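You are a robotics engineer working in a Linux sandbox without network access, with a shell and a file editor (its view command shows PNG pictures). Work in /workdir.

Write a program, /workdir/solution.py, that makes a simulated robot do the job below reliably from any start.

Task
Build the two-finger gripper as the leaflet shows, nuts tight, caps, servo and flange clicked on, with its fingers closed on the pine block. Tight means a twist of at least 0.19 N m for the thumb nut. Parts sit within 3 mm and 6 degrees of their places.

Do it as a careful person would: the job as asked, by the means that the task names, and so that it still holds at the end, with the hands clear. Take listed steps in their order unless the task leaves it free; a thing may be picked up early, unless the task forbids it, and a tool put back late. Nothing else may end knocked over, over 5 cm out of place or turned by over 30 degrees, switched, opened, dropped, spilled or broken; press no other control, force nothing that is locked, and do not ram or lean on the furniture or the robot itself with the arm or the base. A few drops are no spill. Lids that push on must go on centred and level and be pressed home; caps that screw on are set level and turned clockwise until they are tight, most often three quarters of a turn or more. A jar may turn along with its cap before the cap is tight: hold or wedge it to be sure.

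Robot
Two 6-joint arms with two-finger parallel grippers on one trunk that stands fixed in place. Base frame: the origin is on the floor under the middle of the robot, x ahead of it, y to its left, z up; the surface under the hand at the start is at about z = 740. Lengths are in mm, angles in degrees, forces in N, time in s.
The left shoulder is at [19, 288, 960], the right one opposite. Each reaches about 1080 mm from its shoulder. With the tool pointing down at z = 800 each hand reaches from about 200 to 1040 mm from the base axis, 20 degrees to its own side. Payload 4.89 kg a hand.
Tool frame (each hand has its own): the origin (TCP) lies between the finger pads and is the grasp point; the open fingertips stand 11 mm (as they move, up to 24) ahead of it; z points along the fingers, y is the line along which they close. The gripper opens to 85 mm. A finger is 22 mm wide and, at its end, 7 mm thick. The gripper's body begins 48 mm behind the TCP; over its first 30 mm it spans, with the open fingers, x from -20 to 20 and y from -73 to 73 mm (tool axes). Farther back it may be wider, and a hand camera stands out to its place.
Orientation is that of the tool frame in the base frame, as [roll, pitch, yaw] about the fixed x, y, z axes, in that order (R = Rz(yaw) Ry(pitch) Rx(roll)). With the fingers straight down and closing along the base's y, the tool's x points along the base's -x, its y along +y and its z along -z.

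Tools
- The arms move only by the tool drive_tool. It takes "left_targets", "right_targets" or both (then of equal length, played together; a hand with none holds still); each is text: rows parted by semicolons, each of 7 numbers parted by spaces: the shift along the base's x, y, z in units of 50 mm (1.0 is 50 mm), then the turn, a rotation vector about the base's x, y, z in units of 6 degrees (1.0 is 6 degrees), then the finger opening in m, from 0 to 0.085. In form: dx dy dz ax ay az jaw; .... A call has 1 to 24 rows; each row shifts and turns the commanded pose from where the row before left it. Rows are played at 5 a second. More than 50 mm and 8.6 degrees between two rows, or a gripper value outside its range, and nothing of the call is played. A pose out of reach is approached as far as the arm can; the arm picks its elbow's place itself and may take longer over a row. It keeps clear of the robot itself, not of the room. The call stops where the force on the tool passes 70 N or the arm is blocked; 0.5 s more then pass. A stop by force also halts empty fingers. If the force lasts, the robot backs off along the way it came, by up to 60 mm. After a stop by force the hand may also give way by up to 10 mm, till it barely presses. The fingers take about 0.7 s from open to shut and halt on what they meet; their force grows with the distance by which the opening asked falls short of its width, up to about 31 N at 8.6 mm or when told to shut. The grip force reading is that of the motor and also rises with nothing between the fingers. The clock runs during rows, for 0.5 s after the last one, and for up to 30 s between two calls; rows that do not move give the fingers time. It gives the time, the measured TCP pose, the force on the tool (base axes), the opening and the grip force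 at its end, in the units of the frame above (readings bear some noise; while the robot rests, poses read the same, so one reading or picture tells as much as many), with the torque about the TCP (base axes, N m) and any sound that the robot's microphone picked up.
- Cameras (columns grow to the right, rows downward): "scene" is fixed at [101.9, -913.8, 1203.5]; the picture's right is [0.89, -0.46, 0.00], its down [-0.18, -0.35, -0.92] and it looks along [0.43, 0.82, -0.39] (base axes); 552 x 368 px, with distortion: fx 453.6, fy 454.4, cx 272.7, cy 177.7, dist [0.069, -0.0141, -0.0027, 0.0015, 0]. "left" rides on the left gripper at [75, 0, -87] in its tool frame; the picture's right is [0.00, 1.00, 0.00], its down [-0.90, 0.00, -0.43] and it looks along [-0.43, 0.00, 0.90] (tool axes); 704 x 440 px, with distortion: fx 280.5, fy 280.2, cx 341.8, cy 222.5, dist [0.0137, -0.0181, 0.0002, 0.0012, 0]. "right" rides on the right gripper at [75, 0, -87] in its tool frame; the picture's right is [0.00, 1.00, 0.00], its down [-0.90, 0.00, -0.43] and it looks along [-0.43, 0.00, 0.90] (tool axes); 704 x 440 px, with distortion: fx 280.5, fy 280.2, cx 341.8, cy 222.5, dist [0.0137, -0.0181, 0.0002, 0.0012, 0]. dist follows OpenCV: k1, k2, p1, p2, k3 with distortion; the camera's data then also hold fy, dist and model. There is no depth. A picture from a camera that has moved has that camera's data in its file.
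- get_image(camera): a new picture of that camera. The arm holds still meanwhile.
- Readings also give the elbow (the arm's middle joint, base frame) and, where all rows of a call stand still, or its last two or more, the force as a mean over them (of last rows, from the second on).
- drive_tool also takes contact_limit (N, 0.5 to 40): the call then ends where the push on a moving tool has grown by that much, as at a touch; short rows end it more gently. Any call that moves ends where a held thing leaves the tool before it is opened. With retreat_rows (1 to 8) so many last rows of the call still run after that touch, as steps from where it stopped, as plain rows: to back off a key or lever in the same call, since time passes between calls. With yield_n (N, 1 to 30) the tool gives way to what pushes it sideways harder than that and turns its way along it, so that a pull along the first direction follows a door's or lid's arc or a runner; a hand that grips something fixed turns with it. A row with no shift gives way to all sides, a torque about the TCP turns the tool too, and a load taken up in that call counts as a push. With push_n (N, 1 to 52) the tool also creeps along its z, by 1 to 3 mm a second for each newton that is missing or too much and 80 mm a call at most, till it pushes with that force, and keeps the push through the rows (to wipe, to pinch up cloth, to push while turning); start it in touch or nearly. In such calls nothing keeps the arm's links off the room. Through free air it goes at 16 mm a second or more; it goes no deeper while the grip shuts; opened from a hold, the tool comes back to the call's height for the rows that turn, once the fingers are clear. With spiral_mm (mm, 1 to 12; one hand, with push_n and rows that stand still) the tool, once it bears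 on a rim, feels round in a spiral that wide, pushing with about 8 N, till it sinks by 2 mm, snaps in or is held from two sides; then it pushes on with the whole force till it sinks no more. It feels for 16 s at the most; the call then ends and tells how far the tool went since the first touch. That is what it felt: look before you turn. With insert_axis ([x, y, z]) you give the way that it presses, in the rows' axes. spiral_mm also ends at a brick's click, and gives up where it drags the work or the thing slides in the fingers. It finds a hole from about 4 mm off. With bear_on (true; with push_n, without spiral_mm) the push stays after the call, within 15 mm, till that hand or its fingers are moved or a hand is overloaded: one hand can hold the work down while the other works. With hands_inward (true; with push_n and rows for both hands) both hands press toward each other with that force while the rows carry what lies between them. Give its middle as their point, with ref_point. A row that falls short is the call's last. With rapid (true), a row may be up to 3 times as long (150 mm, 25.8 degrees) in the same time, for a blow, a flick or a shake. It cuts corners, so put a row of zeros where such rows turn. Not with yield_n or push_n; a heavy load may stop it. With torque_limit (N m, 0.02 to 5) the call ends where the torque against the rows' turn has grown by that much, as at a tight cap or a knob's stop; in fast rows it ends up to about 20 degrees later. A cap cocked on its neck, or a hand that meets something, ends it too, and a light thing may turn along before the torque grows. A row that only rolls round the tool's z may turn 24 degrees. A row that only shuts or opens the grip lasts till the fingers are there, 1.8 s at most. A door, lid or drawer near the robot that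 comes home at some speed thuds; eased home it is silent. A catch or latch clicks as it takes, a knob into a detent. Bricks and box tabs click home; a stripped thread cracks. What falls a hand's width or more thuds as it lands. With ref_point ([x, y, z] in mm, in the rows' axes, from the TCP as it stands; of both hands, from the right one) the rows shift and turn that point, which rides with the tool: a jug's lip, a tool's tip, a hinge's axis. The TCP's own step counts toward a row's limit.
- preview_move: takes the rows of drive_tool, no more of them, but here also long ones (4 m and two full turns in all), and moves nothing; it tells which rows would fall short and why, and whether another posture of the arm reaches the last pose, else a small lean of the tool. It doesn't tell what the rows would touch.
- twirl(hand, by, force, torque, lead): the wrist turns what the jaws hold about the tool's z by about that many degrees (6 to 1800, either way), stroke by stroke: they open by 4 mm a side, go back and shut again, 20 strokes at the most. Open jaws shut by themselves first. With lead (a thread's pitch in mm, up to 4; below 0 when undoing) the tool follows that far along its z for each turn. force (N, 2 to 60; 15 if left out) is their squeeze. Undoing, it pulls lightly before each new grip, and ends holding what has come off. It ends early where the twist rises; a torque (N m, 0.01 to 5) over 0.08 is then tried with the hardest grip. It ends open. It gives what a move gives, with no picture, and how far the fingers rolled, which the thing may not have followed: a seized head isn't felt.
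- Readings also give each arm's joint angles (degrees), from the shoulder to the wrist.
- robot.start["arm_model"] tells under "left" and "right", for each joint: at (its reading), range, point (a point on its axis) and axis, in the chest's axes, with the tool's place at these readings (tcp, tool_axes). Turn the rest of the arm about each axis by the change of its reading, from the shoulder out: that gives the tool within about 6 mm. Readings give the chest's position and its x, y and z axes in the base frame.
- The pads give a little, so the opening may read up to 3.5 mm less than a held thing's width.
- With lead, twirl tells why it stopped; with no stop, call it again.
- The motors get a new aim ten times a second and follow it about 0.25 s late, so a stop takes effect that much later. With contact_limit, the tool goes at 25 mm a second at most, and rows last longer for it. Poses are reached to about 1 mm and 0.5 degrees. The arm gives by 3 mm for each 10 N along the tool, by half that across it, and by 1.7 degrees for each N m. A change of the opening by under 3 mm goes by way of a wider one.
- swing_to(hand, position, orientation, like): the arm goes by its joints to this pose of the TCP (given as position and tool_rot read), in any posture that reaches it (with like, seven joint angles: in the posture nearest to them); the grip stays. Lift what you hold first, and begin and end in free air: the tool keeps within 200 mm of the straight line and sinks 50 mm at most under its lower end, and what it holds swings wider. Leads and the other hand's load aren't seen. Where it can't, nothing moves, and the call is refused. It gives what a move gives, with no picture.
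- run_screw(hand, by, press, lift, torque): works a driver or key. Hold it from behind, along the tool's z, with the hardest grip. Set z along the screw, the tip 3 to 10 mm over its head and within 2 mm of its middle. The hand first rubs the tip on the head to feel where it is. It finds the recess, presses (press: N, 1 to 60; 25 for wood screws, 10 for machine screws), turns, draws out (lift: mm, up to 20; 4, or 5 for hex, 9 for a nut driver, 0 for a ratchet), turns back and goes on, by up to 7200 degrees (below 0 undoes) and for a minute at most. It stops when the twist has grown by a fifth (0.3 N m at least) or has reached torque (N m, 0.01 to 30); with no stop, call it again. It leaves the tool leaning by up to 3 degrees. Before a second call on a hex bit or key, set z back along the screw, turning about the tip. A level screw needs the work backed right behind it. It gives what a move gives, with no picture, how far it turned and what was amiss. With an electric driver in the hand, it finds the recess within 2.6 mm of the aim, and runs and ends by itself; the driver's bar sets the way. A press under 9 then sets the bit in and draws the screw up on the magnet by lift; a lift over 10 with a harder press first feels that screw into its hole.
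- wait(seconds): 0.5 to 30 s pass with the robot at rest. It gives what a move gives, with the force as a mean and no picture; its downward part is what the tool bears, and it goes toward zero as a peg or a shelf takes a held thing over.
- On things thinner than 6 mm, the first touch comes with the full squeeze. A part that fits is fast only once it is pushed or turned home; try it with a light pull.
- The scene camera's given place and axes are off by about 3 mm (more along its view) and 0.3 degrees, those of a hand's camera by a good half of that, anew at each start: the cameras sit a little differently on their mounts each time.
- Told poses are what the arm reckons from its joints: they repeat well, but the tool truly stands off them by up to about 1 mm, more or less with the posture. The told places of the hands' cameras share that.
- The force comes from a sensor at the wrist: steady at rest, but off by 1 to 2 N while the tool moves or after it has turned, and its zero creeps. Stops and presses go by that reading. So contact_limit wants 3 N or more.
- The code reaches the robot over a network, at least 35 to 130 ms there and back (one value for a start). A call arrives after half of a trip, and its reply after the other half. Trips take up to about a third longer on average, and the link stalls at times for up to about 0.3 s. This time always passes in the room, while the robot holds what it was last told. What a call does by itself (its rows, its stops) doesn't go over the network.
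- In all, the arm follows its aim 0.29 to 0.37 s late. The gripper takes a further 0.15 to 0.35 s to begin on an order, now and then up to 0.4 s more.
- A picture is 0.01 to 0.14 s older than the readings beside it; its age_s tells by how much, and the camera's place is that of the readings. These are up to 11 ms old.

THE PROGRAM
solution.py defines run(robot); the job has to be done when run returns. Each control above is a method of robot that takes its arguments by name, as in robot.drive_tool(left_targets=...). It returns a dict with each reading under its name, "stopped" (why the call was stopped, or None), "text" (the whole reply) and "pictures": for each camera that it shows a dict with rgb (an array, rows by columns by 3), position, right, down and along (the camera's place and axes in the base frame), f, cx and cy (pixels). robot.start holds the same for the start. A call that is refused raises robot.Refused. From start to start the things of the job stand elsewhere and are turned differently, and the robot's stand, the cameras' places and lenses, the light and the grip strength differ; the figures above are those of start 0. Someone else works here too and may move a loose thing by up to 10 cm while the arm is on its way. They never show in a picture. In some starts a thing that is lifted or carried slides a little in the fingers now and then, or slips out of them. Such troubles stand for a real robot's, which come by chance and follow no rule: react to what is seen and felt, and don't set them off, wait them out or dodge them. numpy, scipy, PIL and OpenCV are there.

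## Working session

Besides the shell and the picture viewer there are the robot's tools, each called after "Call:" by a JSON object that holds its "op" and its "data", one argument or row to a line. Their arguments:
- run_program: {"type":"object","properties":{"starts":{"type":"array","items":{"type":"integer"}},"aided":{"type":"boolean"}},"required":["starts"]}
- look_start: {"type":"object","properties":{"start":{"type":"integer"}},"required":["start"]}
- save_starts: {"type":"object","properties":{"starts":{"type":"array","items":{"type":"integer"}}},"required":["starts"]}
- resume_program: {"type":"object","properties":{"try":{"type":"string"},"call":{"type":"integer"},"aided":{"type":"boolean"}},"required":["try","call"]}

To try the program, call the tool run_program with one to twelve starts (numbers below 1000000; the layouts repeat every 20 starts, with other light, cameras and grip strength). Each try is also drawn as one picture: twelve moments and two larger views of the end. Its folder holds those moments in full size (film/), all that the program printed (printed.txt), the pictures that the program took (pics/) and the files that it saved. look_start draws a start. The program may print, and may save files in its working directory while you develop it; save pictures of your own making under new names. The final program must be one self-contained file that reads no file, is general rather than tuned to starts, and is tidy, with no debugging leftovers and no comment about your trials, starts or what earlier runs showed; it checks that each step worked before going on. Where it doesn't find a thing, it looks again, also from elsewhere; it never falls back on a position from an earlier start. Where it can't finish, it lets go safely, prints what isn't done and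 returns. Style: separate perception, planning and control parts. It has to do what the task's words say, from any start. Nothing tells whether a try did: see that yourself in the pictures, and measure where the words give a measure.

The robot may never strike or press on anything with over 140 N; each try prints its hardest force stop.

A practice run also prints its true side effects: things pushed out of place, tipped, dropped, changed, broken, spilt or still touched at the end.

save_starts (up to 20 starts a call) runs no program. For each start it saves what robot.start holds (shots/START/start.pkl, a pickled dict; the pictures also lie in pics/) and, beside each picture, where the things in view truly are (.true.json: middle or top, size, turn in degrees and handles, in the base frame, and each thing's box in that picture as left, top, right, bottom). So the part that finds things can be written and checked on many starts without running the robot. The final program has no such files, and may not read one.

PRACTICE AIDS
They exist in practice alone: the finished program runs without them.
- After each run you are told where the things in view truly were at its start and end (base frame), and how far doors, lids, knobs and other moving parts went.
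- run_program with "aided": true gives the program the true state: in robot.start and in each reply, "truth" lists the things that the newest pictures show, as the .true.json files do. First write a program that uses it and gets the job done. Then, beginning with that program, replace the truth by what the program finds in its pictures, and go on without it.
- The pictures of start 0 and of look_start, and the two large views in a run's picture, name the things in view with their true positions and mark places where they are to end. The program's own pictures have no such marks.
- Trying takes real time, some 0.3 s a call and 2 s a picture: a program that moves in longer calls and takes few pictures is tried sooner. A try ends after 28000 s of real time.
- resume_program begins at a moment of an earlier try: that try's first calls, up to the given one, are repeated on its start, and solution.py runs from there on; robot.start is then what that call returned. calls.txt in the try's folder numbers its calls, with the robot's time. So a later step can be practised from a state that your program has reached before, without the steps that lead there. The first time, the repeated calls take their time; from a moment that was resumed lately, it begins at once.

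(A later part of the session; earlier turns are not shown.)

Call:
{"op": "run_program", "data": {
  "starts": [88,89,90,91,92,93,94,95,96,97,98,99]
}}

```text
start 88: the program ran to its end; ended at 1169 s after 491 calls; force stops 0; side effects: none; picture: runs/034_start88/film.png
truly, at the start (base frame, mm): blue gear link middle [699.0, 241.0, 754.0], turned -142.0 degrees; plain link middle [440.0, 11.0, 754.0], turned -167.0 degrees; blue finger middle [407.0, 324.0, 756.0], turned -61.0 degrees; finger pad middle [494.0, 438.0, 752.0], turned 122.0 degrees; red gear link middle [420.0, -273.0, 754.0], turned -98.0 degrees; plain link middle [568.0, -381.0, 754.0], turned -82.0 degrees; red finger middle [446.0, -426.0, 756.0], turned -76.0 degrees; finger pad middle [513.0, -325.0, 752.0], turned 160.0 degrees; drive pinion middle [728.0, -111.0, 752.0], turned -110.0 degrees; gear cover middle [667.0, 387.0, 747.0], turned 134.0 degrees; pine block middle [620.0, -567.0, 786.0], turned 8.0 degrees; pivot cap middle [421.0, 146.0, 748.0], turned -74.0 degrees; pivot cap middle [530.0, 177.0, 748.0], turned 126.0 degrees; thumb nut middle [493.0, 294.0, 749.0], turned -44.0 degrees; pivot cap middle [647.0, -337.0, 748.0], turned -62.0 degrees; pivot cap middle [600.0, -300.0, 748.0], turned -73.0 degrees
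truly, at the end (base frame, mm): blue gear link middle [628.0, -26.0, 770.0], turned -60.0 degrees; plain link middle [569.0, -70.0, 770.0], turned -121.0 degrees; blue finger middle [640.0, -112.0, 782.0], turned -91.0 degrees; finger pad middle [557.0, -155.0, 788.0], turned -90.0 degrees; red gear link middle [562.0, -25.0, 770.0], turned -121.0 degrees; plain link middle [621.0, -71.0, 770.0], turned -60.0 degrees; red finger middle [549.0, -111.0, 782.0], turned -90.0 degrees; finger pad middle [632.0, -156.0, 788.0], turned 90.0 degrees; gear cover middle [595.0, 2.0, 774.0], turned -90.0 degrees; pine block middle [594.0, -175.0, 796.0], turned 90.0 degrees; pivot cap middle [554.0, -94.0, 784.0], turned -63.0 degrees; pivot cap middle [543.0, -57.0, 784.0], turned 166.0 degrees; thumb nut middle [595.0, 72.0, 783.0], turned -22.0 degrees; pivot cap middle [634.0, -95.0, 784.0], turned -14.0 degrees; pivot cap middle [647.0, -58.0, 784.0], turned -38.0 degrees; thumb nut middle [595.0, -68.0, 783.0], turned 175.0 degrees
calls 491 step end real 1718

start 89: the program ran to its end; ended at 1285 s after 556 calls; force stops 0; side effects: none; picture: runs/034_start89/film.png
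truly, at the start (base frame, mm): blue gear link middle [707.0, 402.0, 754.0], turned -104.0 degrees; plain link middle [535.0, 273.0, 754.0], turned -88.0 degrees; blue finger middle [673.0, 216.0, 756.0], turned -60.0 degrees; finger pad middle [530.0, 361.0, 752.0], turned -176.0 degrees; red gear link middle [678.0, -467.0, 754.0], turned -166.0 degrees; plain link middle [393.0, -538.0, 754.0], turned 37.0 degrees; red finger middle [483.0, -341.0, 756.0], turned -100.0 degrees; finger pad middle [614.0, -240.0, 752.0], turned -167.0 degrees; drive pinion middle [684.0, 78.0, 752.0], turned 42.0 degrees; gear cover middle [461.0, 486.0, 747.0], turned -21.0 degrees; pine block middle [367.0, -259.0, 786.0], turned -101.0 degrees; pivot cap middle [333.0, -91.0, 748.0], turned 139.0 degrees; pivot cap middle [435.0, -34.0, 748.0], turned -139.0 degrees; thumb nut middle [409.0, 89.0, 749.0], turned -56.0 degrees; pivot cap middle [388.0, -11.0, 748.0], turned -78.0 degrees; pivot cap middle [388.0, -61.0, 748.0], turned 59.0 degrees
truly, at the end (base frame, mm): blue gear link middle [578.0, 25.0, 770.0], turned -59.0 degrees; plain link middle [519.0, -20.0, 770.0], turned -120.0 degrees; blue finger middle [592.0, -61.0, 782.0], turned -90.0 degrees; finger pad middle [508.0, -105.0, 788.0], turned 90.0 degrees; red gear link middle [511.0, 25.0, 770.0], turned -121.0 degrees; plain link middle [572.0, -20.0, 770.0], turned -58.0 degrees; red finger middle [500.0, -61.0, 782.0], turned -89.0 degrees; finger pad middle [584.0, -105.0, 788.0], turned -90.0 degrees; gear cover middle [545.0, 52.0, 774.0], turned -90.0 degrees; pine block middle [546.0, -125.0, 796.0], turned -90.0 degrees; pivot cap middle [586.0, -44.0, 784.0], turned -114.0 degrees; pivot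 cap middle [597.0, -7.0, 784.0], turned 136.0 degrees; thumb nut middle [545.0, 122.0, 783.0], turned -8.0 degrees; pivot cap middle [493.0, -7.0, 784.0], turned -7.0 degrees; pivot cap middle [505.0, -44.0, 784.0], turned 101.0 degrees; thumb nut middle [545.0, -18.0, 783.0], turned -52.0 degrees
calls 556 step end real 1951

start 90: the program ran to its end; ended at 1215 s after 502 calls; force stops 0; side effects: none; picture: runs/034_start90/film.png
truly, at the start (base frame, mm): blue gear link middle [615.0, 294.0, 754.0], turned -102.0 degrees; plain link middle [328.0, 253.0, 754.0], turned 8.0 degrees; blue finger middle [314.0, 72.0, 756.0], turned 93.0 degrees; finger pad middle [640.0, 384.0, 752.0], turned -135.0 degrees; red gear link middle [533.0, -284.0, 754.0], turned 161.0 degrees; plain link middle [349.0, -372.0, 754.0], turned -36.0 degrees; red finger middle [427.0, -293.0, 756.0], turned 87.0 degrees; finger pad middle [323.0, -231.0, 752.0], turned 102.0 degrees; drive pinion middle [369.0, 80.0, 752.0], turned -18.0 degrees; gear cover middle [492.0, 589.0, 747.0], turned -23.0 degrees; pine block middle [591.0, -452.0, 786.0], turned -104.0 degrees; pivot cap middle [576.0, 388.0, 748.0], turned -67.0 degrees; pivot cap middle [631.0, 54.0, 748.0], turned 34.0 degrees; thumb nut middle [347.0, -82.0, 749.0], turned -66.0 degrees; pivot cap middle [274.0, -48.0, 748.0], turned -80.0 degrees; pivot cap middle [632.0, -96.0, 748.0], turned -86.0 degrees
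truly, at the end (base frame, mm): blue gear link middle [528.0, 74.0, 770.0], turned -60.0 degrees; plain link middle [469.0, 30.0, 770.0], turned -121.0 degrees; blue finger middle [540.0, -12.0, 782.0], turned -91.0 degrees; finger pad middle [532.0, -56.0, 788.0], turned 90.0 degrees; red gear link middle [462.0, 75.0, 770.0], turned -121.0 degrees; plain link middle [521.0, 29.0, 770.0], turned -60.0 degrees; red finger middle [449.0, -11.0, 782.0], turned -90.0 degrees; finger pad middle [457.0, -55.0, 788.0], turned 90.0 degrees; gear cover middle [495.0, 102.0, 774.0], turned -90.0 degrees; pine block middle [494.0, -75.0, 796.0], turned -90.0 degrees; pivot cap middle [455.0, 6.0, 784.0], turned -176.0 degrees; pivot cap middle [546.0, 42.0, 784.0], turned 100.0 degrees; thumb nut middle [495.0, 32.0, 783.0], turned -72.0 degrees; pivot cap middle [443.0, 43.0, 784.0], turned 4.0 degrees; pivot cap middle [534.0, 5.0, 784.0], turned -35.0 degrees
calls 502 step end real 1824

start 91: the program ran to its end; ended at 1354 s after 452 calls; force stops 0; side effects: none; picture: runs/034_start91/film.png
truly, at the start (base frame, mm): blue gear link middle [374.0, 379.0, 754.0], turned -159.0 degrees; plain link middle [507.0, 322.0, 754.0], turned -122.0 degrees; blue finger middle [415.0, 141.0, 756.0], turned -99.0 degrees; finger pad middle [501.0, 226.0, 752.0], turned -75.0 degrees; red gear link middle [565.0, -410.0, 754.0], turned 4.0 degrees; plain link middle [538.0, -316.0, 754.0], turned -179.0 degrees; red finger middle [417.0, -393.0, 756.0], turned 144.0 degrees; finger pad middle [458.0, -496.0, 752.0], turned 40.0 degrees; drive pinion middle [623.0, -116.0, 752.0], turned 81.0 degrees; gear cover middle [312.0, 36.0, 747.0],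 turned -101.0 degrees; pine block middle [422.0, -613.0, 786.0], turned 69.0 degrees; pivot cap middle [550.0, 153.0, 748.0], turned 121.0 degrees; pivot cap middle [512.0, 157.0, 748.0], turned -147.0 degrees; thumb nut middle [614.0, -194.0, 749.0], turned 163.0 degrees; pivot cap middle [285.0, -266.0, 748.0], turned -41.0 degrees; pivot cap middle [304.0, -565.0, 748.0], turned -57.0 degrees
truly, at the end (base frame, mm): blue gear link middle [531.0, -74.0, 770.0], turned -48.0 degrees; plain link middle [465.0, -117.0, 770.0], turned -132.0 degrees; blue finger middle [415.0, 141.0, 756.0], turned -99.0 degrees; finger pad middle [501.0, 226.0, 752.0], turned -75.0 degrees; red gear link middle [459.0, -73.0, 770.0], turned -132.0 degrees; plain link middle [526.0, -117.0, 770.0], turned -47.0 degrees; red finger middle [417.0, -393.0, 756.0], turned 144.0 degrees; finger pad middle [458.0, -496.0, 752.0], turned 40.0 degrees; drive pinion middle [507.0, -23.0, 768.0], turned 153.0 degrees; gear cover middle [495.0, -47.0, 774.0], turned -90.0 degrees; pine block middle [422.0, -613.0, 786.0], turned 69.0 degrees; pivot cap middle [550.0, 153.0, 748.0], turned 121.0 degrees; pivot cap middle [512.0, 157.0, 748.0], turned -147.0 degrees; thumb nut middle [495.0, -118.0, 783.0], turned 150.0 degrees; pivot cap middle [304.0, -565.0, 748.0], turned -57.0 degrees; thumb nut middle [495.0, 22.0, 783.0], turned 36.0 degrees
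Stopped: no flange was found. Not done: mounting the flange, mounting the servo, mounting the red finger, mounting the blue finger, mounting the rear red cap, mounting the front red cap, mounting the rear blue cap, mounting the front blue cap, mounting the red pad, mounting the blue pad, mounting the pine block, closing the fingers.
calls 452 step flange real 2090

start 92: the program ran to its end; ended at 1245 s after 537 calls; force stops 0; side effects: none; picture: runs/034_start92/film.png
truly, at the start (base frame, mm): blue gear link middle [555.0, 632.0, 754.0], turned -161.0 degrees; plain link middle [680.0, 330.0, 754.0], turned 108.0 degrees; blue finger middle [579.0, 439.0, 756.0], turned -43.0 degrees; finger pad middle [462.0, 385.0, 752.0], turned -119.0 degrees; red gear link middle [701.0, -181.0, 754.0], turned 101.0 degrees; plain link middle [578.0, -138.0, 754.0], turned -177.0 degrees; red finger middle [505.0, -224.0, 756.0], turned -92.0 degrees; finger pad middle [526.0, -403.0, 752.0], turned 71.0 degrees; drive pinion middle [402.0, 123.0, 752.0], turned 38.0 degrees; gear cover middle [819.0, 452.0, 747.0], turned -62.0 degrees; pine block middle [601.0, -313.0, 786.0], turned -9.0 degrees; pivot cap middle [449.0, 327.0, 748.0], turned 31.0 degrees; pivot cap middle [529.0, 358.0, 748.0], turned 122.0 degrees; thumb nut middle [454.0, 38.0, 749.0], turned 132.0 degrees; pivot cap middle [381.0, -109.0, 748.0], turned 132.0 degrees; pivot cap middle [463.0, -37.0, 748.0], turned 15.0 degrees
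truly, at the end (base frame, mm): blue gear link middle [629.0, 124.0, 770.0], turned -58.0 degrees; plain link middle [621.0, 79.0, 770.0], turned -59.0 degrees; blue finger middle [641.0, 39.0, 782.0], turned -91.0 degrees; finger pad middle [558.0, -5.0, 788.0], turned 90.0 degrees; red gear link middle [562.0, 124.0, 770.0], turned -121.0 degrees; plain link middle [569.0, 80.0, 770.0], turned -120.0 degrees; red finger middle [550.0, 39.0, 782.0], turned -89.0 degrees; finger pad middle [633.0, -5.0, 788.0], turned 90.0 degrees; drive pinion middle [607.0, 177.0, 768.0], turned 97.0 degrees; gear cover middle [595.0, 152.0, 774.0], turned -90.0 degrees; pine block middle [595.0, -25.0, 796.0], turned 90.0 degrees; pivot cap middle [543.0, 93.0, 784.0], turned 73.0 degrees; pivot cap middle [555.0, 56.0, 784.0], turned 58.0 degrees; thumb nut middle [595.0, 222.0, 783.0], turned -133.0 degrees; pivot cap middle [636.0, 56.0, 784.0], turned 106.0 degrees; pivot cap middle [648.0, 93.0, 784.0], turned 110.0 degrees
calls 537 step end real 1876

start 93: the program ran to its end; ended at 1178 s after 525 calls; force stops 0; side effects: none; picture: runs/034_start93/film.png
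truly, at the start (base frame, mm): blue gear link middle [700.0, 352.0, 754.0], turned -56.0 degrees; plain link middle [639.0, 154.0, 754.0], turned -86.0 degrees; blue finger middle [508.0, 326.0, 756.0], turned -22.0 degrees; finger pad middle [350.0, 14.0, 752.0], turned -151.0 degrees; red gear link middle [587.0, -272.0, 754.0], turned -165.0 degrees; plain link middle [289.0, -35.0, 754.0], turned -109.0 degrees; red finger middle [439.0, -277.0, 756.0], turned -26.0 degrees; finger pad middle [319.0, -334.0, 752.0], turned -115.0 degrees; drive pinion middle [396.0, 295.0, 752.0], turned 89.0 degrees; gear cover middle [590.0, 471.0, 747.0], turned 1.0 degrees; pine block middle [393.0, -494.0, 786.0], turned -75.0 degrees; pivot cap middle [325.0, 195.0, 748.0], turned -31.0 degrees; pivot cap middle [351.0, 252.0, 748.0], turned -24.0 degrees; thumb nut middle [294.0, -125.0, 749.0], turned 102.0 degrees; pivot cap middle [344.0, -90.0, 748.0], turned -34.0 degrees; pivot cap middle [460.0, -350.0, 748.0], turned -174.0 degrees
truly, at the end (base frame, mm): blue gear link middle [528.0, 24.0, 770.0], turned -59.0 degrees; plain link middle [521.0, -21.0, 770.0], turned -59.0 degrees; blue finger middle [541.0, -61.0, 782.0], turned -90.0 degrees; finger pad middle [458.0, -106.0, 788.0], turned -90.0 degrees; red gear link middle [462.0, 24.0, 770.0], turned -121.0 degrees; plain link middle [469.0, -21.0, 770.0], turned -120.0 degrees; red finger middle [450.0, -62.0, 782.0], turned -89.0 degrees; finger pad middle [533.0, -106.0, 788.0], turned -90.0 degrees; gear cover middle [495.0, 51.0, 774.0], turned -90.0 degrees; pine block middle [496.0, -125.0, 796.0], turned -90.0 degrees; pivot cap middle [443.0, -7.0, 784.0], turned 24.0 degrees; pivot cap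 middle [455.0, -44.0, 784.0], turned -42.0 degrees; thumb nut middle [495.0, -18.0, 783.0], turned 77.0 degrees; pivot cap middle [536.0, -44.0, 784.0], turned 3.0 degrees; pivot cap middle [548.0, -7.0, 784.0], turned -152.0 degrees; thumb nut middle [495.0, 122.0, 783.0], turned 164.0 degrees
calls 525 step end real 1738

start 94: the program ran to its end; ended at 1388 s after 598 calls; force stops 0; side effects: none; picture: runs/034_start94/film.png
truly, at the start (base frame, mm): blue gear link middle [629.0, 376.0, 754.0], turned -133.0 degrees; plain link middle [334.0, 11.0, 754.0], turned -16.0 degrees; blue finger middle [478.0, 328.0, 756.0], turned -97.0 degrees; finger pad middle [285.0, 391.0, 752.0], turned -2.0 degrees; red gear link middle [609.0, -45.0, 754.0], turned 94.0 degrees; plain link middle [583.0, -168.0, 754.0], turned -5.0 degrees; red finger middle [567.0, -338.0, 756.0], turned -71.0 degrees; finger pad middle [356.0, -315.0, 752.0], turned -109.0 degrees; drive pinion middle [354.0, 157.0, 752.0], turned -94.0 degrees; gear cover middle [416.0, 519.0, 747.0], turned -166.0 degrees; pine block middle [496.0, -484.0, 786.0], turned 119.0 degrees; pivot cap middle [333.0, 431.0, 748.0], turned 169.0 degrees; pivot cap middle [387.0, -68.0, 748.0], turned -38.0 degrees; thumb nut middle [349.0, 297.0, 749.0], turned 162.0 degrees; pivot cap middle [333.0, -49.0, 748.0], turned -135.0 degrees; pivot cap middle [401.0, -200.0, 748.0], turned -102.0 degrees
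truly, at the end (base frame, mm): blue gear link middle [528.0, 74.0, 770.0], turned -60.0 degrees; plain link middle [469.0, 30.0, 770.0], turned -121.0 degrees; blue finger middle [540.0, -12.0, 782.0], turned -91.0 degrees; finger pad middle [532.0, -56.0, 788.0], turned -90.0 degrees; red gear link middle [462.0, 75.0, 770.0], turned -121.0 degrees; plain link middle [521.0, 29.0, 770.0], turned -60.0 degrees; red finger middle [449.0, -11.0, 782.0], turned -90.0 degrees; finger pad middle [457.0, -55.0, 788.0], turned -90.0 degrees; gear cover middle [495.0, 102.0, 774.0], turned -90.0 degrees; pine block middle [494.0, -75.0, 796.0], turned 90.0 degrees; pivot cap middle [534.0, 5.0, 784.0], turned 18.0 degrees; pivot cap middle [455.0, 6.0, 784.0], turned -57.0 degrees; thumb nut middle [495.0, 32.0, 783.0], turned 106.0 degrees; pivot cap middle [443.0, 43.0, 784.0], turned -49.0 degrees; pivot cap middle [547.0, 42.0, 784.0], turned -67.0 degrees; thumb nut middle [495.0, 172.0, 783.0], turned 49.0 degrees
calls 598 step end real 2026

start 95: the program ran to its end; ended at 1296 s after 534 calls; force stops 0; side effects: none; picture: runs/034_start95/film.png
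truly, at the start (base frame, mm): blue gear link middle [658.0, 279.0, 754.0], turned 5.0 degrees; plain link middle [795.0, 304.0, 754.0], turned -139.0 degrees; blue finger middle [548.0, 330.0, 756.0], turned -85.0 degrees; finger pad middle [761.0, 397.0, 752.0], turned -62.0 degrees; red gear link middle [728.0, -304.0, 754.0], turned 75.0 degrees; plain link middle [631.0, -470.0, 754.0], turned -65.0 degrees; red finger middle [543.0, -354.0, 756.0], turned 23.0 degrees; finger pad middle [758.0, -422.0, 752.0], turned -8.0 degrees; drive pinion middle [462.0, 215.0, 752.0], turned 157.0 degrees; gear cover middle [531.0, 481.0, 747.0], turned -31.0 degrees; pine block middle [519.0, -544.0, 786.0], turned 50.0 degrees; pivot cap middle [415.0, -49.0, 748.0], turned -124.0 degrees; pivot cap middle [679.0, 200.0, 748.0], turned -163.0 degrees; thumb nut middle [474.0, -42.0, 749.0], turned 155.0 degrees; pivot cap middle [494.0, -245.0, 748.0], turned 102.0 degrees; pivot cap middle [423.0, -258.0, 748.0], turned -78.0 degrees
truly, at the end (base frame, mm): blue gear link middle [629.0, 24.0, 770.0], turned -58.0 degrees; plain link middle [622.0, -20.0, 770.0], turned -58.0 degrees; blue finger middle [642.0, -61.0, 782.0], turned -91.0 degrees; finger pad middle [558.0, -106.0, 788.0], turned 90.0 degrees; red gear link middle [562.0, 24.0, 770.0], turned -121.0 degrees; plain link middle [569.0, -21.0, 770.0], turned -120.0 degrees; red finger middle [550.0, -62.0, 782.0], turned -89.0 degrees; finger pad middle [633.0, -105.0, 788.0], turned 90.0 degrees; gear cover middle [595.0, 52.0, 774.0], turned -90.0 degrees; pine block middle [596.0, -125.0, 796.0], turned 90.0 degrees; pivot cap middle [555.0, -44.0, 784.0], turned -98.0 degrees; pivot cap middle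 [636.0, -44.0, 784.0], turned -111.0 degrees; thumb nut middle [595.0, -18.0, 783.0], turned 130.0 degrees; pivot cap middle [648.0, -7.0, 784.0], turned 64.0 degrees; pivot cap middle [543.0, -7.0, 784.0], turned -24.0 degrees; thumb nut middle [595.0, 122.0, 783.0], turned 141.0 degrees
calls 534 step end real 1844

start 96: the program ran to its end; ended at 1132 s after 503 calls; force stops 0; side effects: none; picture: runs/034_start96/film.png
truly, at the start (base frame, mm): blue gear link middle [649.0, 341.0, 754.0], turned -3.0 degrees; plain link middle [715.0, 214.0, 754.0], turned -37.0 degrees; blue finger middle [422.0, 397.0, 756.0], turned 64.0 degrees; finger pad middle [605.0, 506.0, 752.0], turned -69.0 degrees; red gear link middle [735.0, -141.0, 754.0], turned -59.0 degrees; plain link middle [672.0, -274.0, 754.0], turned -39.0 degrees; red finger middle [448.0, -104.0, 756.0], turned -87.0 degrees; finger pad middle [465.0, -244.0, 752.0], turned -61.0 degrees; drive pinion middle [432.0, 60.0, 752.0], turned -95.0 degrees; gear cover middle [587.0, 603.0, 747.0], turned 9.0 degrees; pine block middle [475.0, -353.0, 786.0], turned 155.0 degrees; pivot cap middle [397.0, 148.0, 748.0], turned 117.0 degrees; pivot cap middle [418.0, 299.0, 748.0], turned -168.0 degrees; thumb nut middle [563.0, 324.0, 749.0], turned -94.0 degrees; pivot cap middle [740.0, -31.0, 748.0], turned 48.0 degrees; pivot cap middle [387.0, -81.0, 748.0], turned 44.0 degrees
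truly, at the end (base frame, mm): blue gear link middle [628.0, 124.0, 770.0], turned -59.0 degrees; plain link middle [569.0, 79.0, 770.0], turned -120.0 degrees; blue finger middle [641.0, 39.0, 782.0], turned -91.0 degrees; finger pad middle [558.0, -5.0, 788.0], turned 90.0 degrees; red gear link middle [562.0, 124.0, 770.0], turned -121.0 degrees; plain link middle [621.0, 79.0, 770.0], turned -59.0 degrees; red finger middle [550.0, 39.0, 782.0], turned -89.0 degrees; finger pad middle [633.0, -5.0, 788.0], turned -90.0 degrees; drive pinion middle [607.0, 177.0, 768.0], turned -11.0 degrees; gear cover middle [596.0, 152.0, 774.0], turned -90.0 degrees; pine block middle [595.0, -25.0, 796.0], turned 90.0 degrees; pivot cap middle [543.0, 93.0, 784.0], turned -171.0 degrees; pivot cap middle [555.0, 56.0, 784.0], turned 153.0 degrees; thumb nut middle [595.0, 222.0, 783.0], turned -42.0 degrees; pivot cap middle [635.0, 56.0, 784.0], turned 82.0 degrees; pivot cap middle [648.0, 93.0, 784.0], turned 63.0 degrees
calls 503 step end real 1705

start 97: the program ran to its end; ended at 1583 s after 657 calls; force stops 0; side effects: none; picture: runs/034_start97/film.png
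truly, at the start (base frame, mm): blue gear link middle [506.0, 327.0, 754.0], turned -91.0 degrees; plain link middle [329.0, 357.0, 754.0], turned 97.0 degrees; blue finger middle [569.0, 236.0, 756.0], turned -178.0 degrees; finger pad middle [680.0, 259.0, 752.0], turned 76.0 degrees; red gear link middle [535.0, -248.0, 754.0], turned -143.0 degrees; plain link middle [664.0, -83.0, 754.0], turned -48.0 degrees; red finger middle [488.0, -382.0, 756.0], turned -171.0 degrees; finger pad middle [364.0, -510.0, 752.0], turned -165.0 degrees; drive pinion middle [688.0, 106.0, 752.0], turned 27.0 degrees; gear cover middle [467.0, 472.0, 747.0], turned -140.0 degrees; pine block middle [615.0, -416.0, 786.0], turned 102.0 degrees; pivot cap middle [432.0, 236.0, 748.0], turned 174.0 degrees; pivot cap middle [424.0, -73.0, 748.0], turned 76.0 degrees; thumb nut middle [396.0, -151.0, 749.0], turned 34.0 degrees; pivot cap middle [386.0, -38.0, 748.0], turned 124.0 degrees; pivot cap middle [388.0, -458.0, 748.0], turned -55.0 degrees
truly, at the end (base frame, mm): blue gear link middle [578.0, 24.0, 770.0], turned -59.0 degrees; plain link middle [571.0, -21.0, 770.0], turned -59.0 degrees; blue finger middle [591.0, -61.0, 782.0], turned -90.0 degrees; finger pad middle [584.0, -105.0, 788.0], turned -90.0 degrees; red gear link middle [512.0, 24.0, 770.0], turned -121.0 degrees; plain link middle [519.0, -21.0, 770.0], turned -120.0 degrees; red finger middle [500.0, -61.0, 782.0], turned -89.0 degrees; finger pad middle [508.0, -105.0, 788.0], turned -90.0 degrees; gear cover middle [545.0, 52.0, 774.0], turned -90.0 degrees; pine block middle [546.0, -125.0, 796.0], turned -90.0 degrees; pivot cap middle [586.0, -44.0, 784.0], turned -165.0 degrees; pivot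 cap middle [597.0, -7.0, 784.0], turned 52.0 degrees; thumb nut middle [545.0, -18.0, 783.0], turned 29.0 degrees; pivot cap middle [493.0, -7.0, 784.0], turned 15.0 degrees; pivot cap middle [505.0, -44.0, 784.0], turned 61.0 degrees; thumb nut middle [545.0, 122.0, 783.0], turned -46.0 degrees
calls 657 step end real 2245

start 98: the program ran to its end; ended at 1376 s after 569 calls; force stops 0; side effects: none; picture: runs/034_start98/film.png
truly, at the start (base frame, mm): blue gear link middle [711.0, 389.0, 754.0], turned -9.0 degrees; plain link middle [362.0, 262.0, 754.0], turned 154.0 degrees; blue finger middle [508.0, 283.0, 756.0], turned 167.0 degrees; finger pad middle [374.0, 321.0, 752.0], turned 92.0 degrees; red gear link middle [640.0, -367.0, 754.0], turned -102.0 degrees; plain link middle [509.0, -321.0, 754.0], turned 10.0 degrees; red finger middle [398.0, -464.0, 756.0], turned 96.0 degrees; finger pad middle [548.0, -183.0, 752.0], turned 14.0 degrees; drive pinion middle [369.0, -224.0, 752.0], turned 116.0 degrees; gear cover middle [603.0, 560.0, 747.0], turned -51.0 degrees; pine block middle [504.0, -452.0, 786.0], turned 180.0 degrees; pivot cap middle [386.0, 382.0, 748.0], turned 71.0 degrees; pivot cap middle [392.0, 203.0, 748.0], turned 155.0 degrees; thumb nut middle [620.0, 281.0, 749.0], turned 154.0 degrees; pivot cap middle [456.0, -219.0, 748.0], turned -17.0 degrees; pivot cap middle [355.0, -147.0, 748.0], turned 153.0 degrees
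truly, at the end (base frame, mm): blue gear link middle [578.0, 74.0, 770.0], turned -59.0 degrees; plain link middle [571.0, 29.0, 770.0], turned -59.0 degrees; blue finger middle [591.0, -11.0, 782.0], turned -90.0 degrees; finger pad middle [583.0, -55.0, 788.0], turned -90.0 degrees; red gear link middle [512.0, 74.0, 770.0], turned -120.0 degrees; plain link middle [519.0, 29.0, 770.0], turned -120.0 degrees; red finger middle [500.0, -12.0, 782.0], turned -89.0 degrees; finger pad middle [508.0, -56.0, 788.0], turned 90.0 degrees; drive pinion middle [557.0, 127.0, 768.0], turned 170.0 degrees; gear cover middle [545.0, 102.0, 774.0], turned -90.0 degrees; pine block middle [546.0, -75.0, 796.0], turned 90.0 degrees; pivot cap middle [506.0, 5.0, 784.0], turned 22.0 degrees; pivot cap middle [493.0, 42.0, 784.0], turned -148.0 degrees; thumb nut middle [545.0, 172.0, 783.0], turned -169.0 degrees; pivot cap middle [597.0, 43.0, 784.0], turned -27.0 degrees; pivot cap middle [586.0, 6.0, 784.0], turned -111.0 degrees
calls 569 step end real 2036

start 99: the program ran to its end; ended at 1222 s after 529 calls; force stops 0; side effects: none; picture: runs/034_start99/film.png
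truly, at the start (base frame, mm): blue gear link middle [697.0, 488.0, 754.0], turned 65.0 degrees; plain link middle [388.0, 449.0, 754.0], turned 79.0 degrees; blue finger middle [531.0, 424.0, 756.0], turned 56.0 degrees; finger pad middle [398.0, 207.0, 752.0], turned 109.0 degrees; red gear link middle [594.0, -243.0, 754.0], turned -16.0 degrees; plain link middle [459.0, -331.0, 754.0], turned -66.0 degrees; red finger middle [669.0, -431.0, 756.0], turned 86.0 degrees; finger pad middle [525.0, -169.0, 752.0], turned -179.0 degrees; drive pinion middle [713.0, 56.0, 752.0], turned 56.0 degrees; gear cover middle [516.0, 582.0, 747.0], turned 29.0 degrees; pine block middle [422.0, -195.0, 786.0], turned -164.0 degrees; pivot cap middle [728.0, 207.0, 748.0], turned -66.0 degrees; pivot cap middle [443.0, 391.0, 748.0], turned -73.0 degrees; thumb nut middle [787.0, 349.0, 749.0], turned -176.0 degrees; pivot cap middle [462.0, 37.0, 748.0], turned 43.0 degrees; pivot cap middle [430.0, -67.0, 748.0], turned 152.0 degrees
truly, at the end (base frame, mm): blue gear link middle [628.0, 124.0, 770.0], turned -60.0 degrees; plain link middle [621.0, 79.0, 770.0], turned -60.0 degrees; blue finger middle [640.0, 38.0, 782.0], turned -90.0 degrees; finger pad middle [558.0, -5.0, 788.0], turned -90.0 degrees; red gear link middle [561.0, 125.0, 770.0], turned -122.0 degrees; plain link middle [569.0, 80.0, 770.0], turned -121.0 degrees; red finger middle [549.0, 39.0, 782.0], turned -89.0 degrees; gear cover middle [595.0, 152.0, 774.0], turned -90.0 degrees; pine block middle [595.0, -25.0, 796.0], turned -90.0 degrees; pivot cap middle [635.0, 55.0, 784.0], turned -46.0 degrees; pivot cap middle [554.0, 56.0, 784.0], turned -77.0 degrees; thumb nut middle [595.0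, 82.0, 783.0], turned 130.0 degrees; pivot cap middle [542.0, 93.0, 784.0], turned 113.0 degrees; pivot cap middle [647.0, 92.0, 784.0], turned 142.0 degrees; thumb nut middle [595.0, 222.0, 783.0], turned 73.0 degrees; servo motor middle [607.0, 167.0, 796.0], turned -90.0 degrees
calls 529 step end real 1835
```

```bash
cd /workdir
for s in 88 89 90 91 92 93 94 95 96 97 98 99; do echo "== $s: $(grep -E "TROUBLE" runs/034_start$s/trace.txt | cut -c9-70 | tr '\n' ';') spirals $(grep -c spiral_mm runs/034_start$s/trace.txt)"; done; awk '/STEP flange/{on=1} on' runs/034_start91/trace.txt | grep -E "pick|hunt|TROUBLE|held|followed" | cut -c1-190 | head -40; grep -E "^ finger" runs/034_start99/trace.txt | tail -2
```

```text
== 88:  spirals 0
== 89: 84 the blue gear link has slipped;328 the blue finger has slipped; spirals 1
== 90:  spirals 0
== 91: 85 the blue gear link was put down;151 the plain link was put down;283 the flange has slipped;450 no flange was found; spirals 0
== 92: 296 the red finger was put down; spirals 0
== 93: 438 the finger pad was put down; spirals 0
== 94: 64 the red gear link was put down;441 the pivot cap was put down;512 the finger pad was put down; spirals 0
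== 95: 63 the red gear link was put down;414 the pivot cap was put down; spirals 0
== 96:  spirals 1
== 97: 80 the blue gear link has slipped;105 the blue gear link has slipped;177 the plain link was put down;215 the drive pinion has slipped;239 the drive pinion was put down;582 the pine block has shifted in the jaws;584 the pine block has slipped; spirals 0
== 98: 298 the red finger was put down;498 the pine block has shifted in the jaws;503 the pine block was put down; spirals 1
== 99: 236 the flange was put down; spirals 0
 pick right [ 347.89 -223.    765.62] yaw 141 tilt 0 cost 3.9 gap 6 pinch [2.5 0.  6. ] 180 
 pick right [ 347.79 -222.95  765.62] yaw 141 tilt 0 cost 0.7 gap 6 pinch [2.5 0.  6. ] 180 
 held [ 0.19  0.01  0.18 -0.01 -0.27  0.04] 0.61
   283 t794.7 r  n21 d[139.27 281.53  43.64] w[ -0.28  -0.02 -51.27] j32.0  -> [372.5 -89.6 834.6] y120.0 F [-0.7, 1.5, -0.1] M [-0.2, -0.08, 0.01] o 32.1 0.1 STOP heard: thud, thud | stoppe
TROUBLE 283 the flange has slipped
   287 LOOK 62 ['look_from', 'look_down', 'look_round', 'hunt']
   289 LOOK 63 ['look_from', 'look_round', 'hunt', 'find']
   291 LOOK 64 ['look_from', 'look_round', 'hunt', 'find']
   293 LOOK 65 ['look_from', 'look_round', 'hunt', 'find']
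 hunt flange site [ 356.26 -163.21] -> [ 516.93 -208.51  777.11] bed [148.89  23.23  37.5 ] tilt 40 low 9.9 grade 0.13
   299 LOOK 68 ['look_from', 'look_down', 'look_round', 'hunt']
   301 LOOK 69 ['look_from', 'look_round', 'hunt', 'find']
   303 LOOK 70 ['look_from', 'look_round', 'hunt', 'find']
   305 LOOK 71 ['look_from', 'look_round', 'hunt', 'find']
 hunt flange site [251.1   24.31] -> [224.23 -96.41 766.85] bed [  37.42 -269.71   27.24] tilt 91 low 2.2 grade -0.20
   309 LOOK 72 ['look_from', 'look_down', 'look_round', 'hunt']
   311 LOOK 73 ['look_from', 'look_round', 'hunt', 'find']
   313 LOOK 74 ['look_from', 'look_round', 'hunt', 'find']
   315 LOOK 75 ['look_from', 'look_round', 'hunt', 'find']
 hunt flange site [251.13 170.26] -> [207.31 300.25 767.01] bed [-359.2  -287.48   27.39] tilt 61 low 1.5 grade -0.04
   321 LOOK 77 ['look_from', 'look_down', 'look_round', 'hunt']
   323 LOOK 78 ['look_from', 'look_round', 'hunt', 'find']
   325 LOOK 79 ['look_from', 'look_round', 'hunt', 'find']
   327 LOOK 80 ['look_from', 'look_round', 'hunt', 'find']
 hunt flange site [ 250.43 -156.62] -> [216.62  -0.91 765.55] bed [ -58.06 -277.52   25.93] tilt 2 low -0.9 grade -0.04
   341 LOOK 86 ['look_from', 'look_down', 'look_round', 'hunt']
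   345 LOOK 87 ['look_from', 'look_round', 'hunt', 'find']
   347 LOOK 88 ['look_from', 'look_round', 'hunt', 'find']
   350 LOOK 89 ['look_from', 'look_round', 'hunt', 'find']
 hunt flange site [493.93 -99.57] -> [ 324.94 -122.13  799.83] bed [  62.92 -168.94   60.21] tilt 141 low 31.6 grade 0.22
   352 LOOK 90 ['look_from', 'look_down', 'look_round', 'hunt']
   354 LOOK 91 ['look_from', 'look_round', 'hunt', 'find']
   356 LOOK 92 ['look_from', 'look_round', 'hunt', 'find']
   358 LOOK 93 ['look_from', 'look_round', 'hunt', 'find']
 hunt flange site [ 493.67 -219.57] -> [ 510.35 -133.3   778.16] bed [73.69 16.5  38.55] tilt 93 low 10.2 grade -0.11
   360 LOOK 94 ['look_from', 'look_down', 'look_round', 'hunt']
   362 LOOK 95 ['look_from', 'look_round', 'hunt', 'find']
   364 LOOK 96 ['look_from', 'look_round', 'hunt', 'find']
   366 LOOK 97 ['look_from', 'look_round', 'hunt', 'find']
 hunt flange site [494.19  20.43] -> [ 316.35 -124.69  812.08] bed [  65.5  -177.52   72.47] tilt 33 low 42.3 grade 0.08
 finger blue [30.11  0.58  1.  ]
 finger red [32.22  0.19  1.  ]
```

View /workdir/runs/034_start91/film.png

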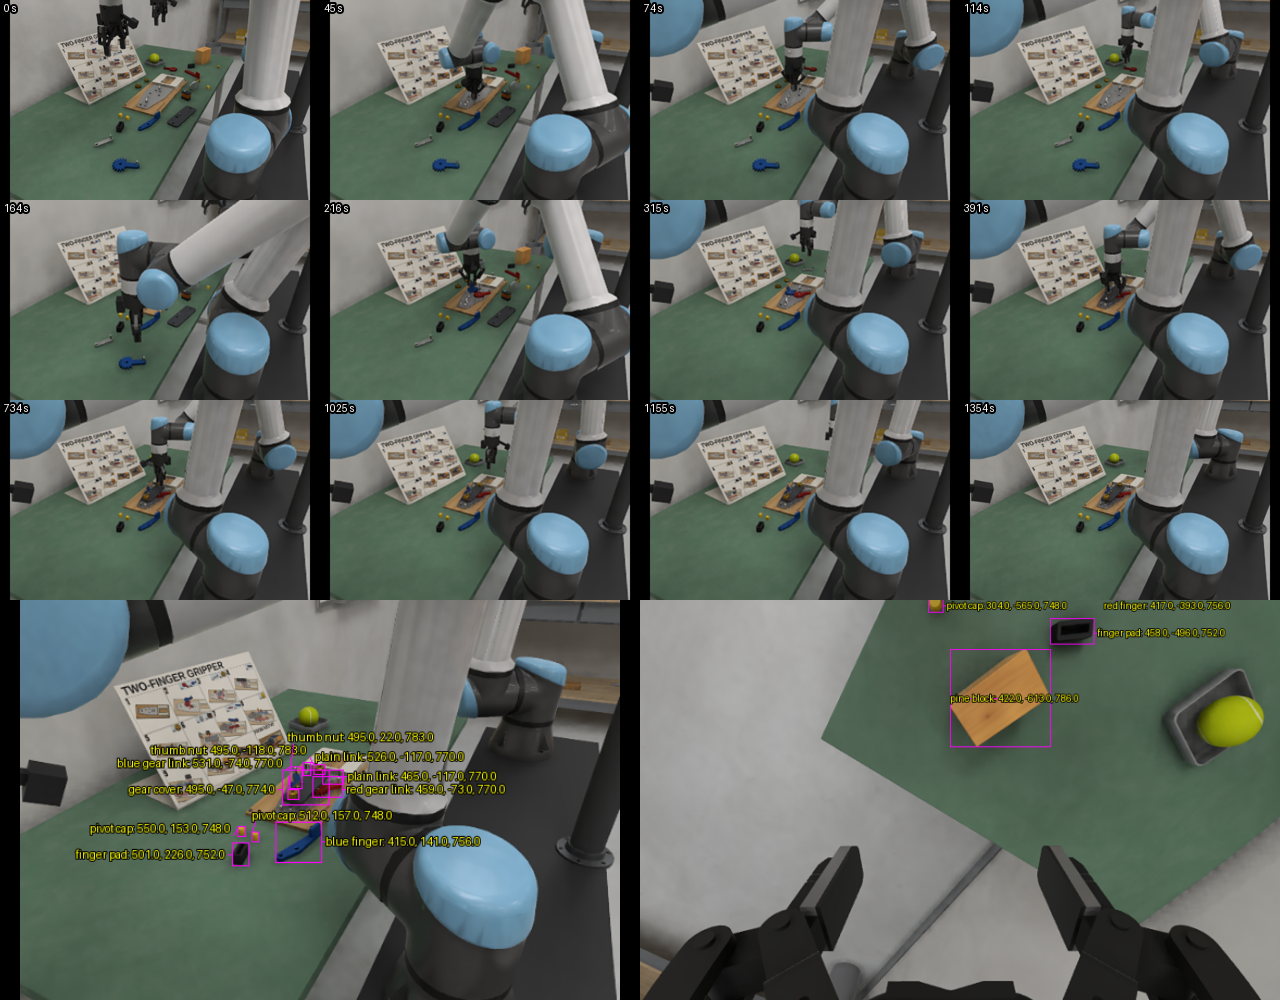

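```bash
cd /workdir && cat t15.py; cat t22.py; python t15.py 034_start91 62 63 64 65
```

```text
from dev import *
ks=[int(k) for k in sys.argv[2:]]
import itertools
cnt=itertools.count()
V=runviews(sys.argv[1],lambda p:next(cnt) in ks)
ims=[(255*(V[k].rgb/255.)**.7).astype(np.uint8) for k in ks]
while len(ims)%2: ims.append(ims[0]*0)
Image.fromarray(np.vstack([np.hstack(ims[k:k+2]) for k in range(0,len(ims),2)])).save('tmp/a.png')
# offline: redo the hunts of a run; prints old and new result
from dev import *
import re,itertools
run=sys.argv[1]; sel=[int(k) for k in sys.argv[2:]]
looks=[];H=[]
for l in open(f'runs/{run}/trace.txt'):
    m=re.match(r'\s*\d+ LOOK (\d+)',l)
    if m: looks.append(int(m[1]))
    m=re.match(r'\s*hunt (.*) site \[(.*?)\] -> \[(.*?)\].*tilt (\d+) low (\S+) grade (\S+)',l)
    if m: H.append((m[1],np.array(m[2].split(),float),np.array(m[3].split(),float),int(m[4]),float(m[5]),float(m[6]),looks[-4:]))
seen=[]
for k,h in enumerate(H):
    if sel and k not in sel: continue
    if not sel and any(h[0]==o[0] and np.linalg.norm(h[2]-o[2])<8 and abs(h[5]-o[5])<.05 for o in seen): continue
    seen.append(h)
    c=itertools.count(); V=[v for v in runviews(run,lambda p:next(c) in h[6]) if v]; S=V[-1].scene
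    if np.linalg.norm(h[1]-carry(S.bed,BED.middle)[:2])<BED.radius:
        for v in V:
            b,s=fit_bed(v,S)
            if s>.4: v.place=S.bed@inverse(b)@v.place
    S.recheck(V,h[1]); kind=KIND[h[0]]; t=time.time(); g,th=Hunt(S,V,kind,h[1]).best(); d=np.linalg.norm(th.middle-h[2])
    if d>2 or abs(g-h[5])>.06 or abs(tilt_of(th.pose)-h[3])>10 or sel: print(run[-1],k,h[0],f'old t{h[3]} l{h[4]} g{h[5]} | new d{d:.0f} t{tilt_of(th.pose):.0f} l{lowest_point(th.pose,kind)-S.level:.1f} g{g:.2f} {time.time()-t:.0f}s',flush=True)
print(run,len(seen),'done')
```

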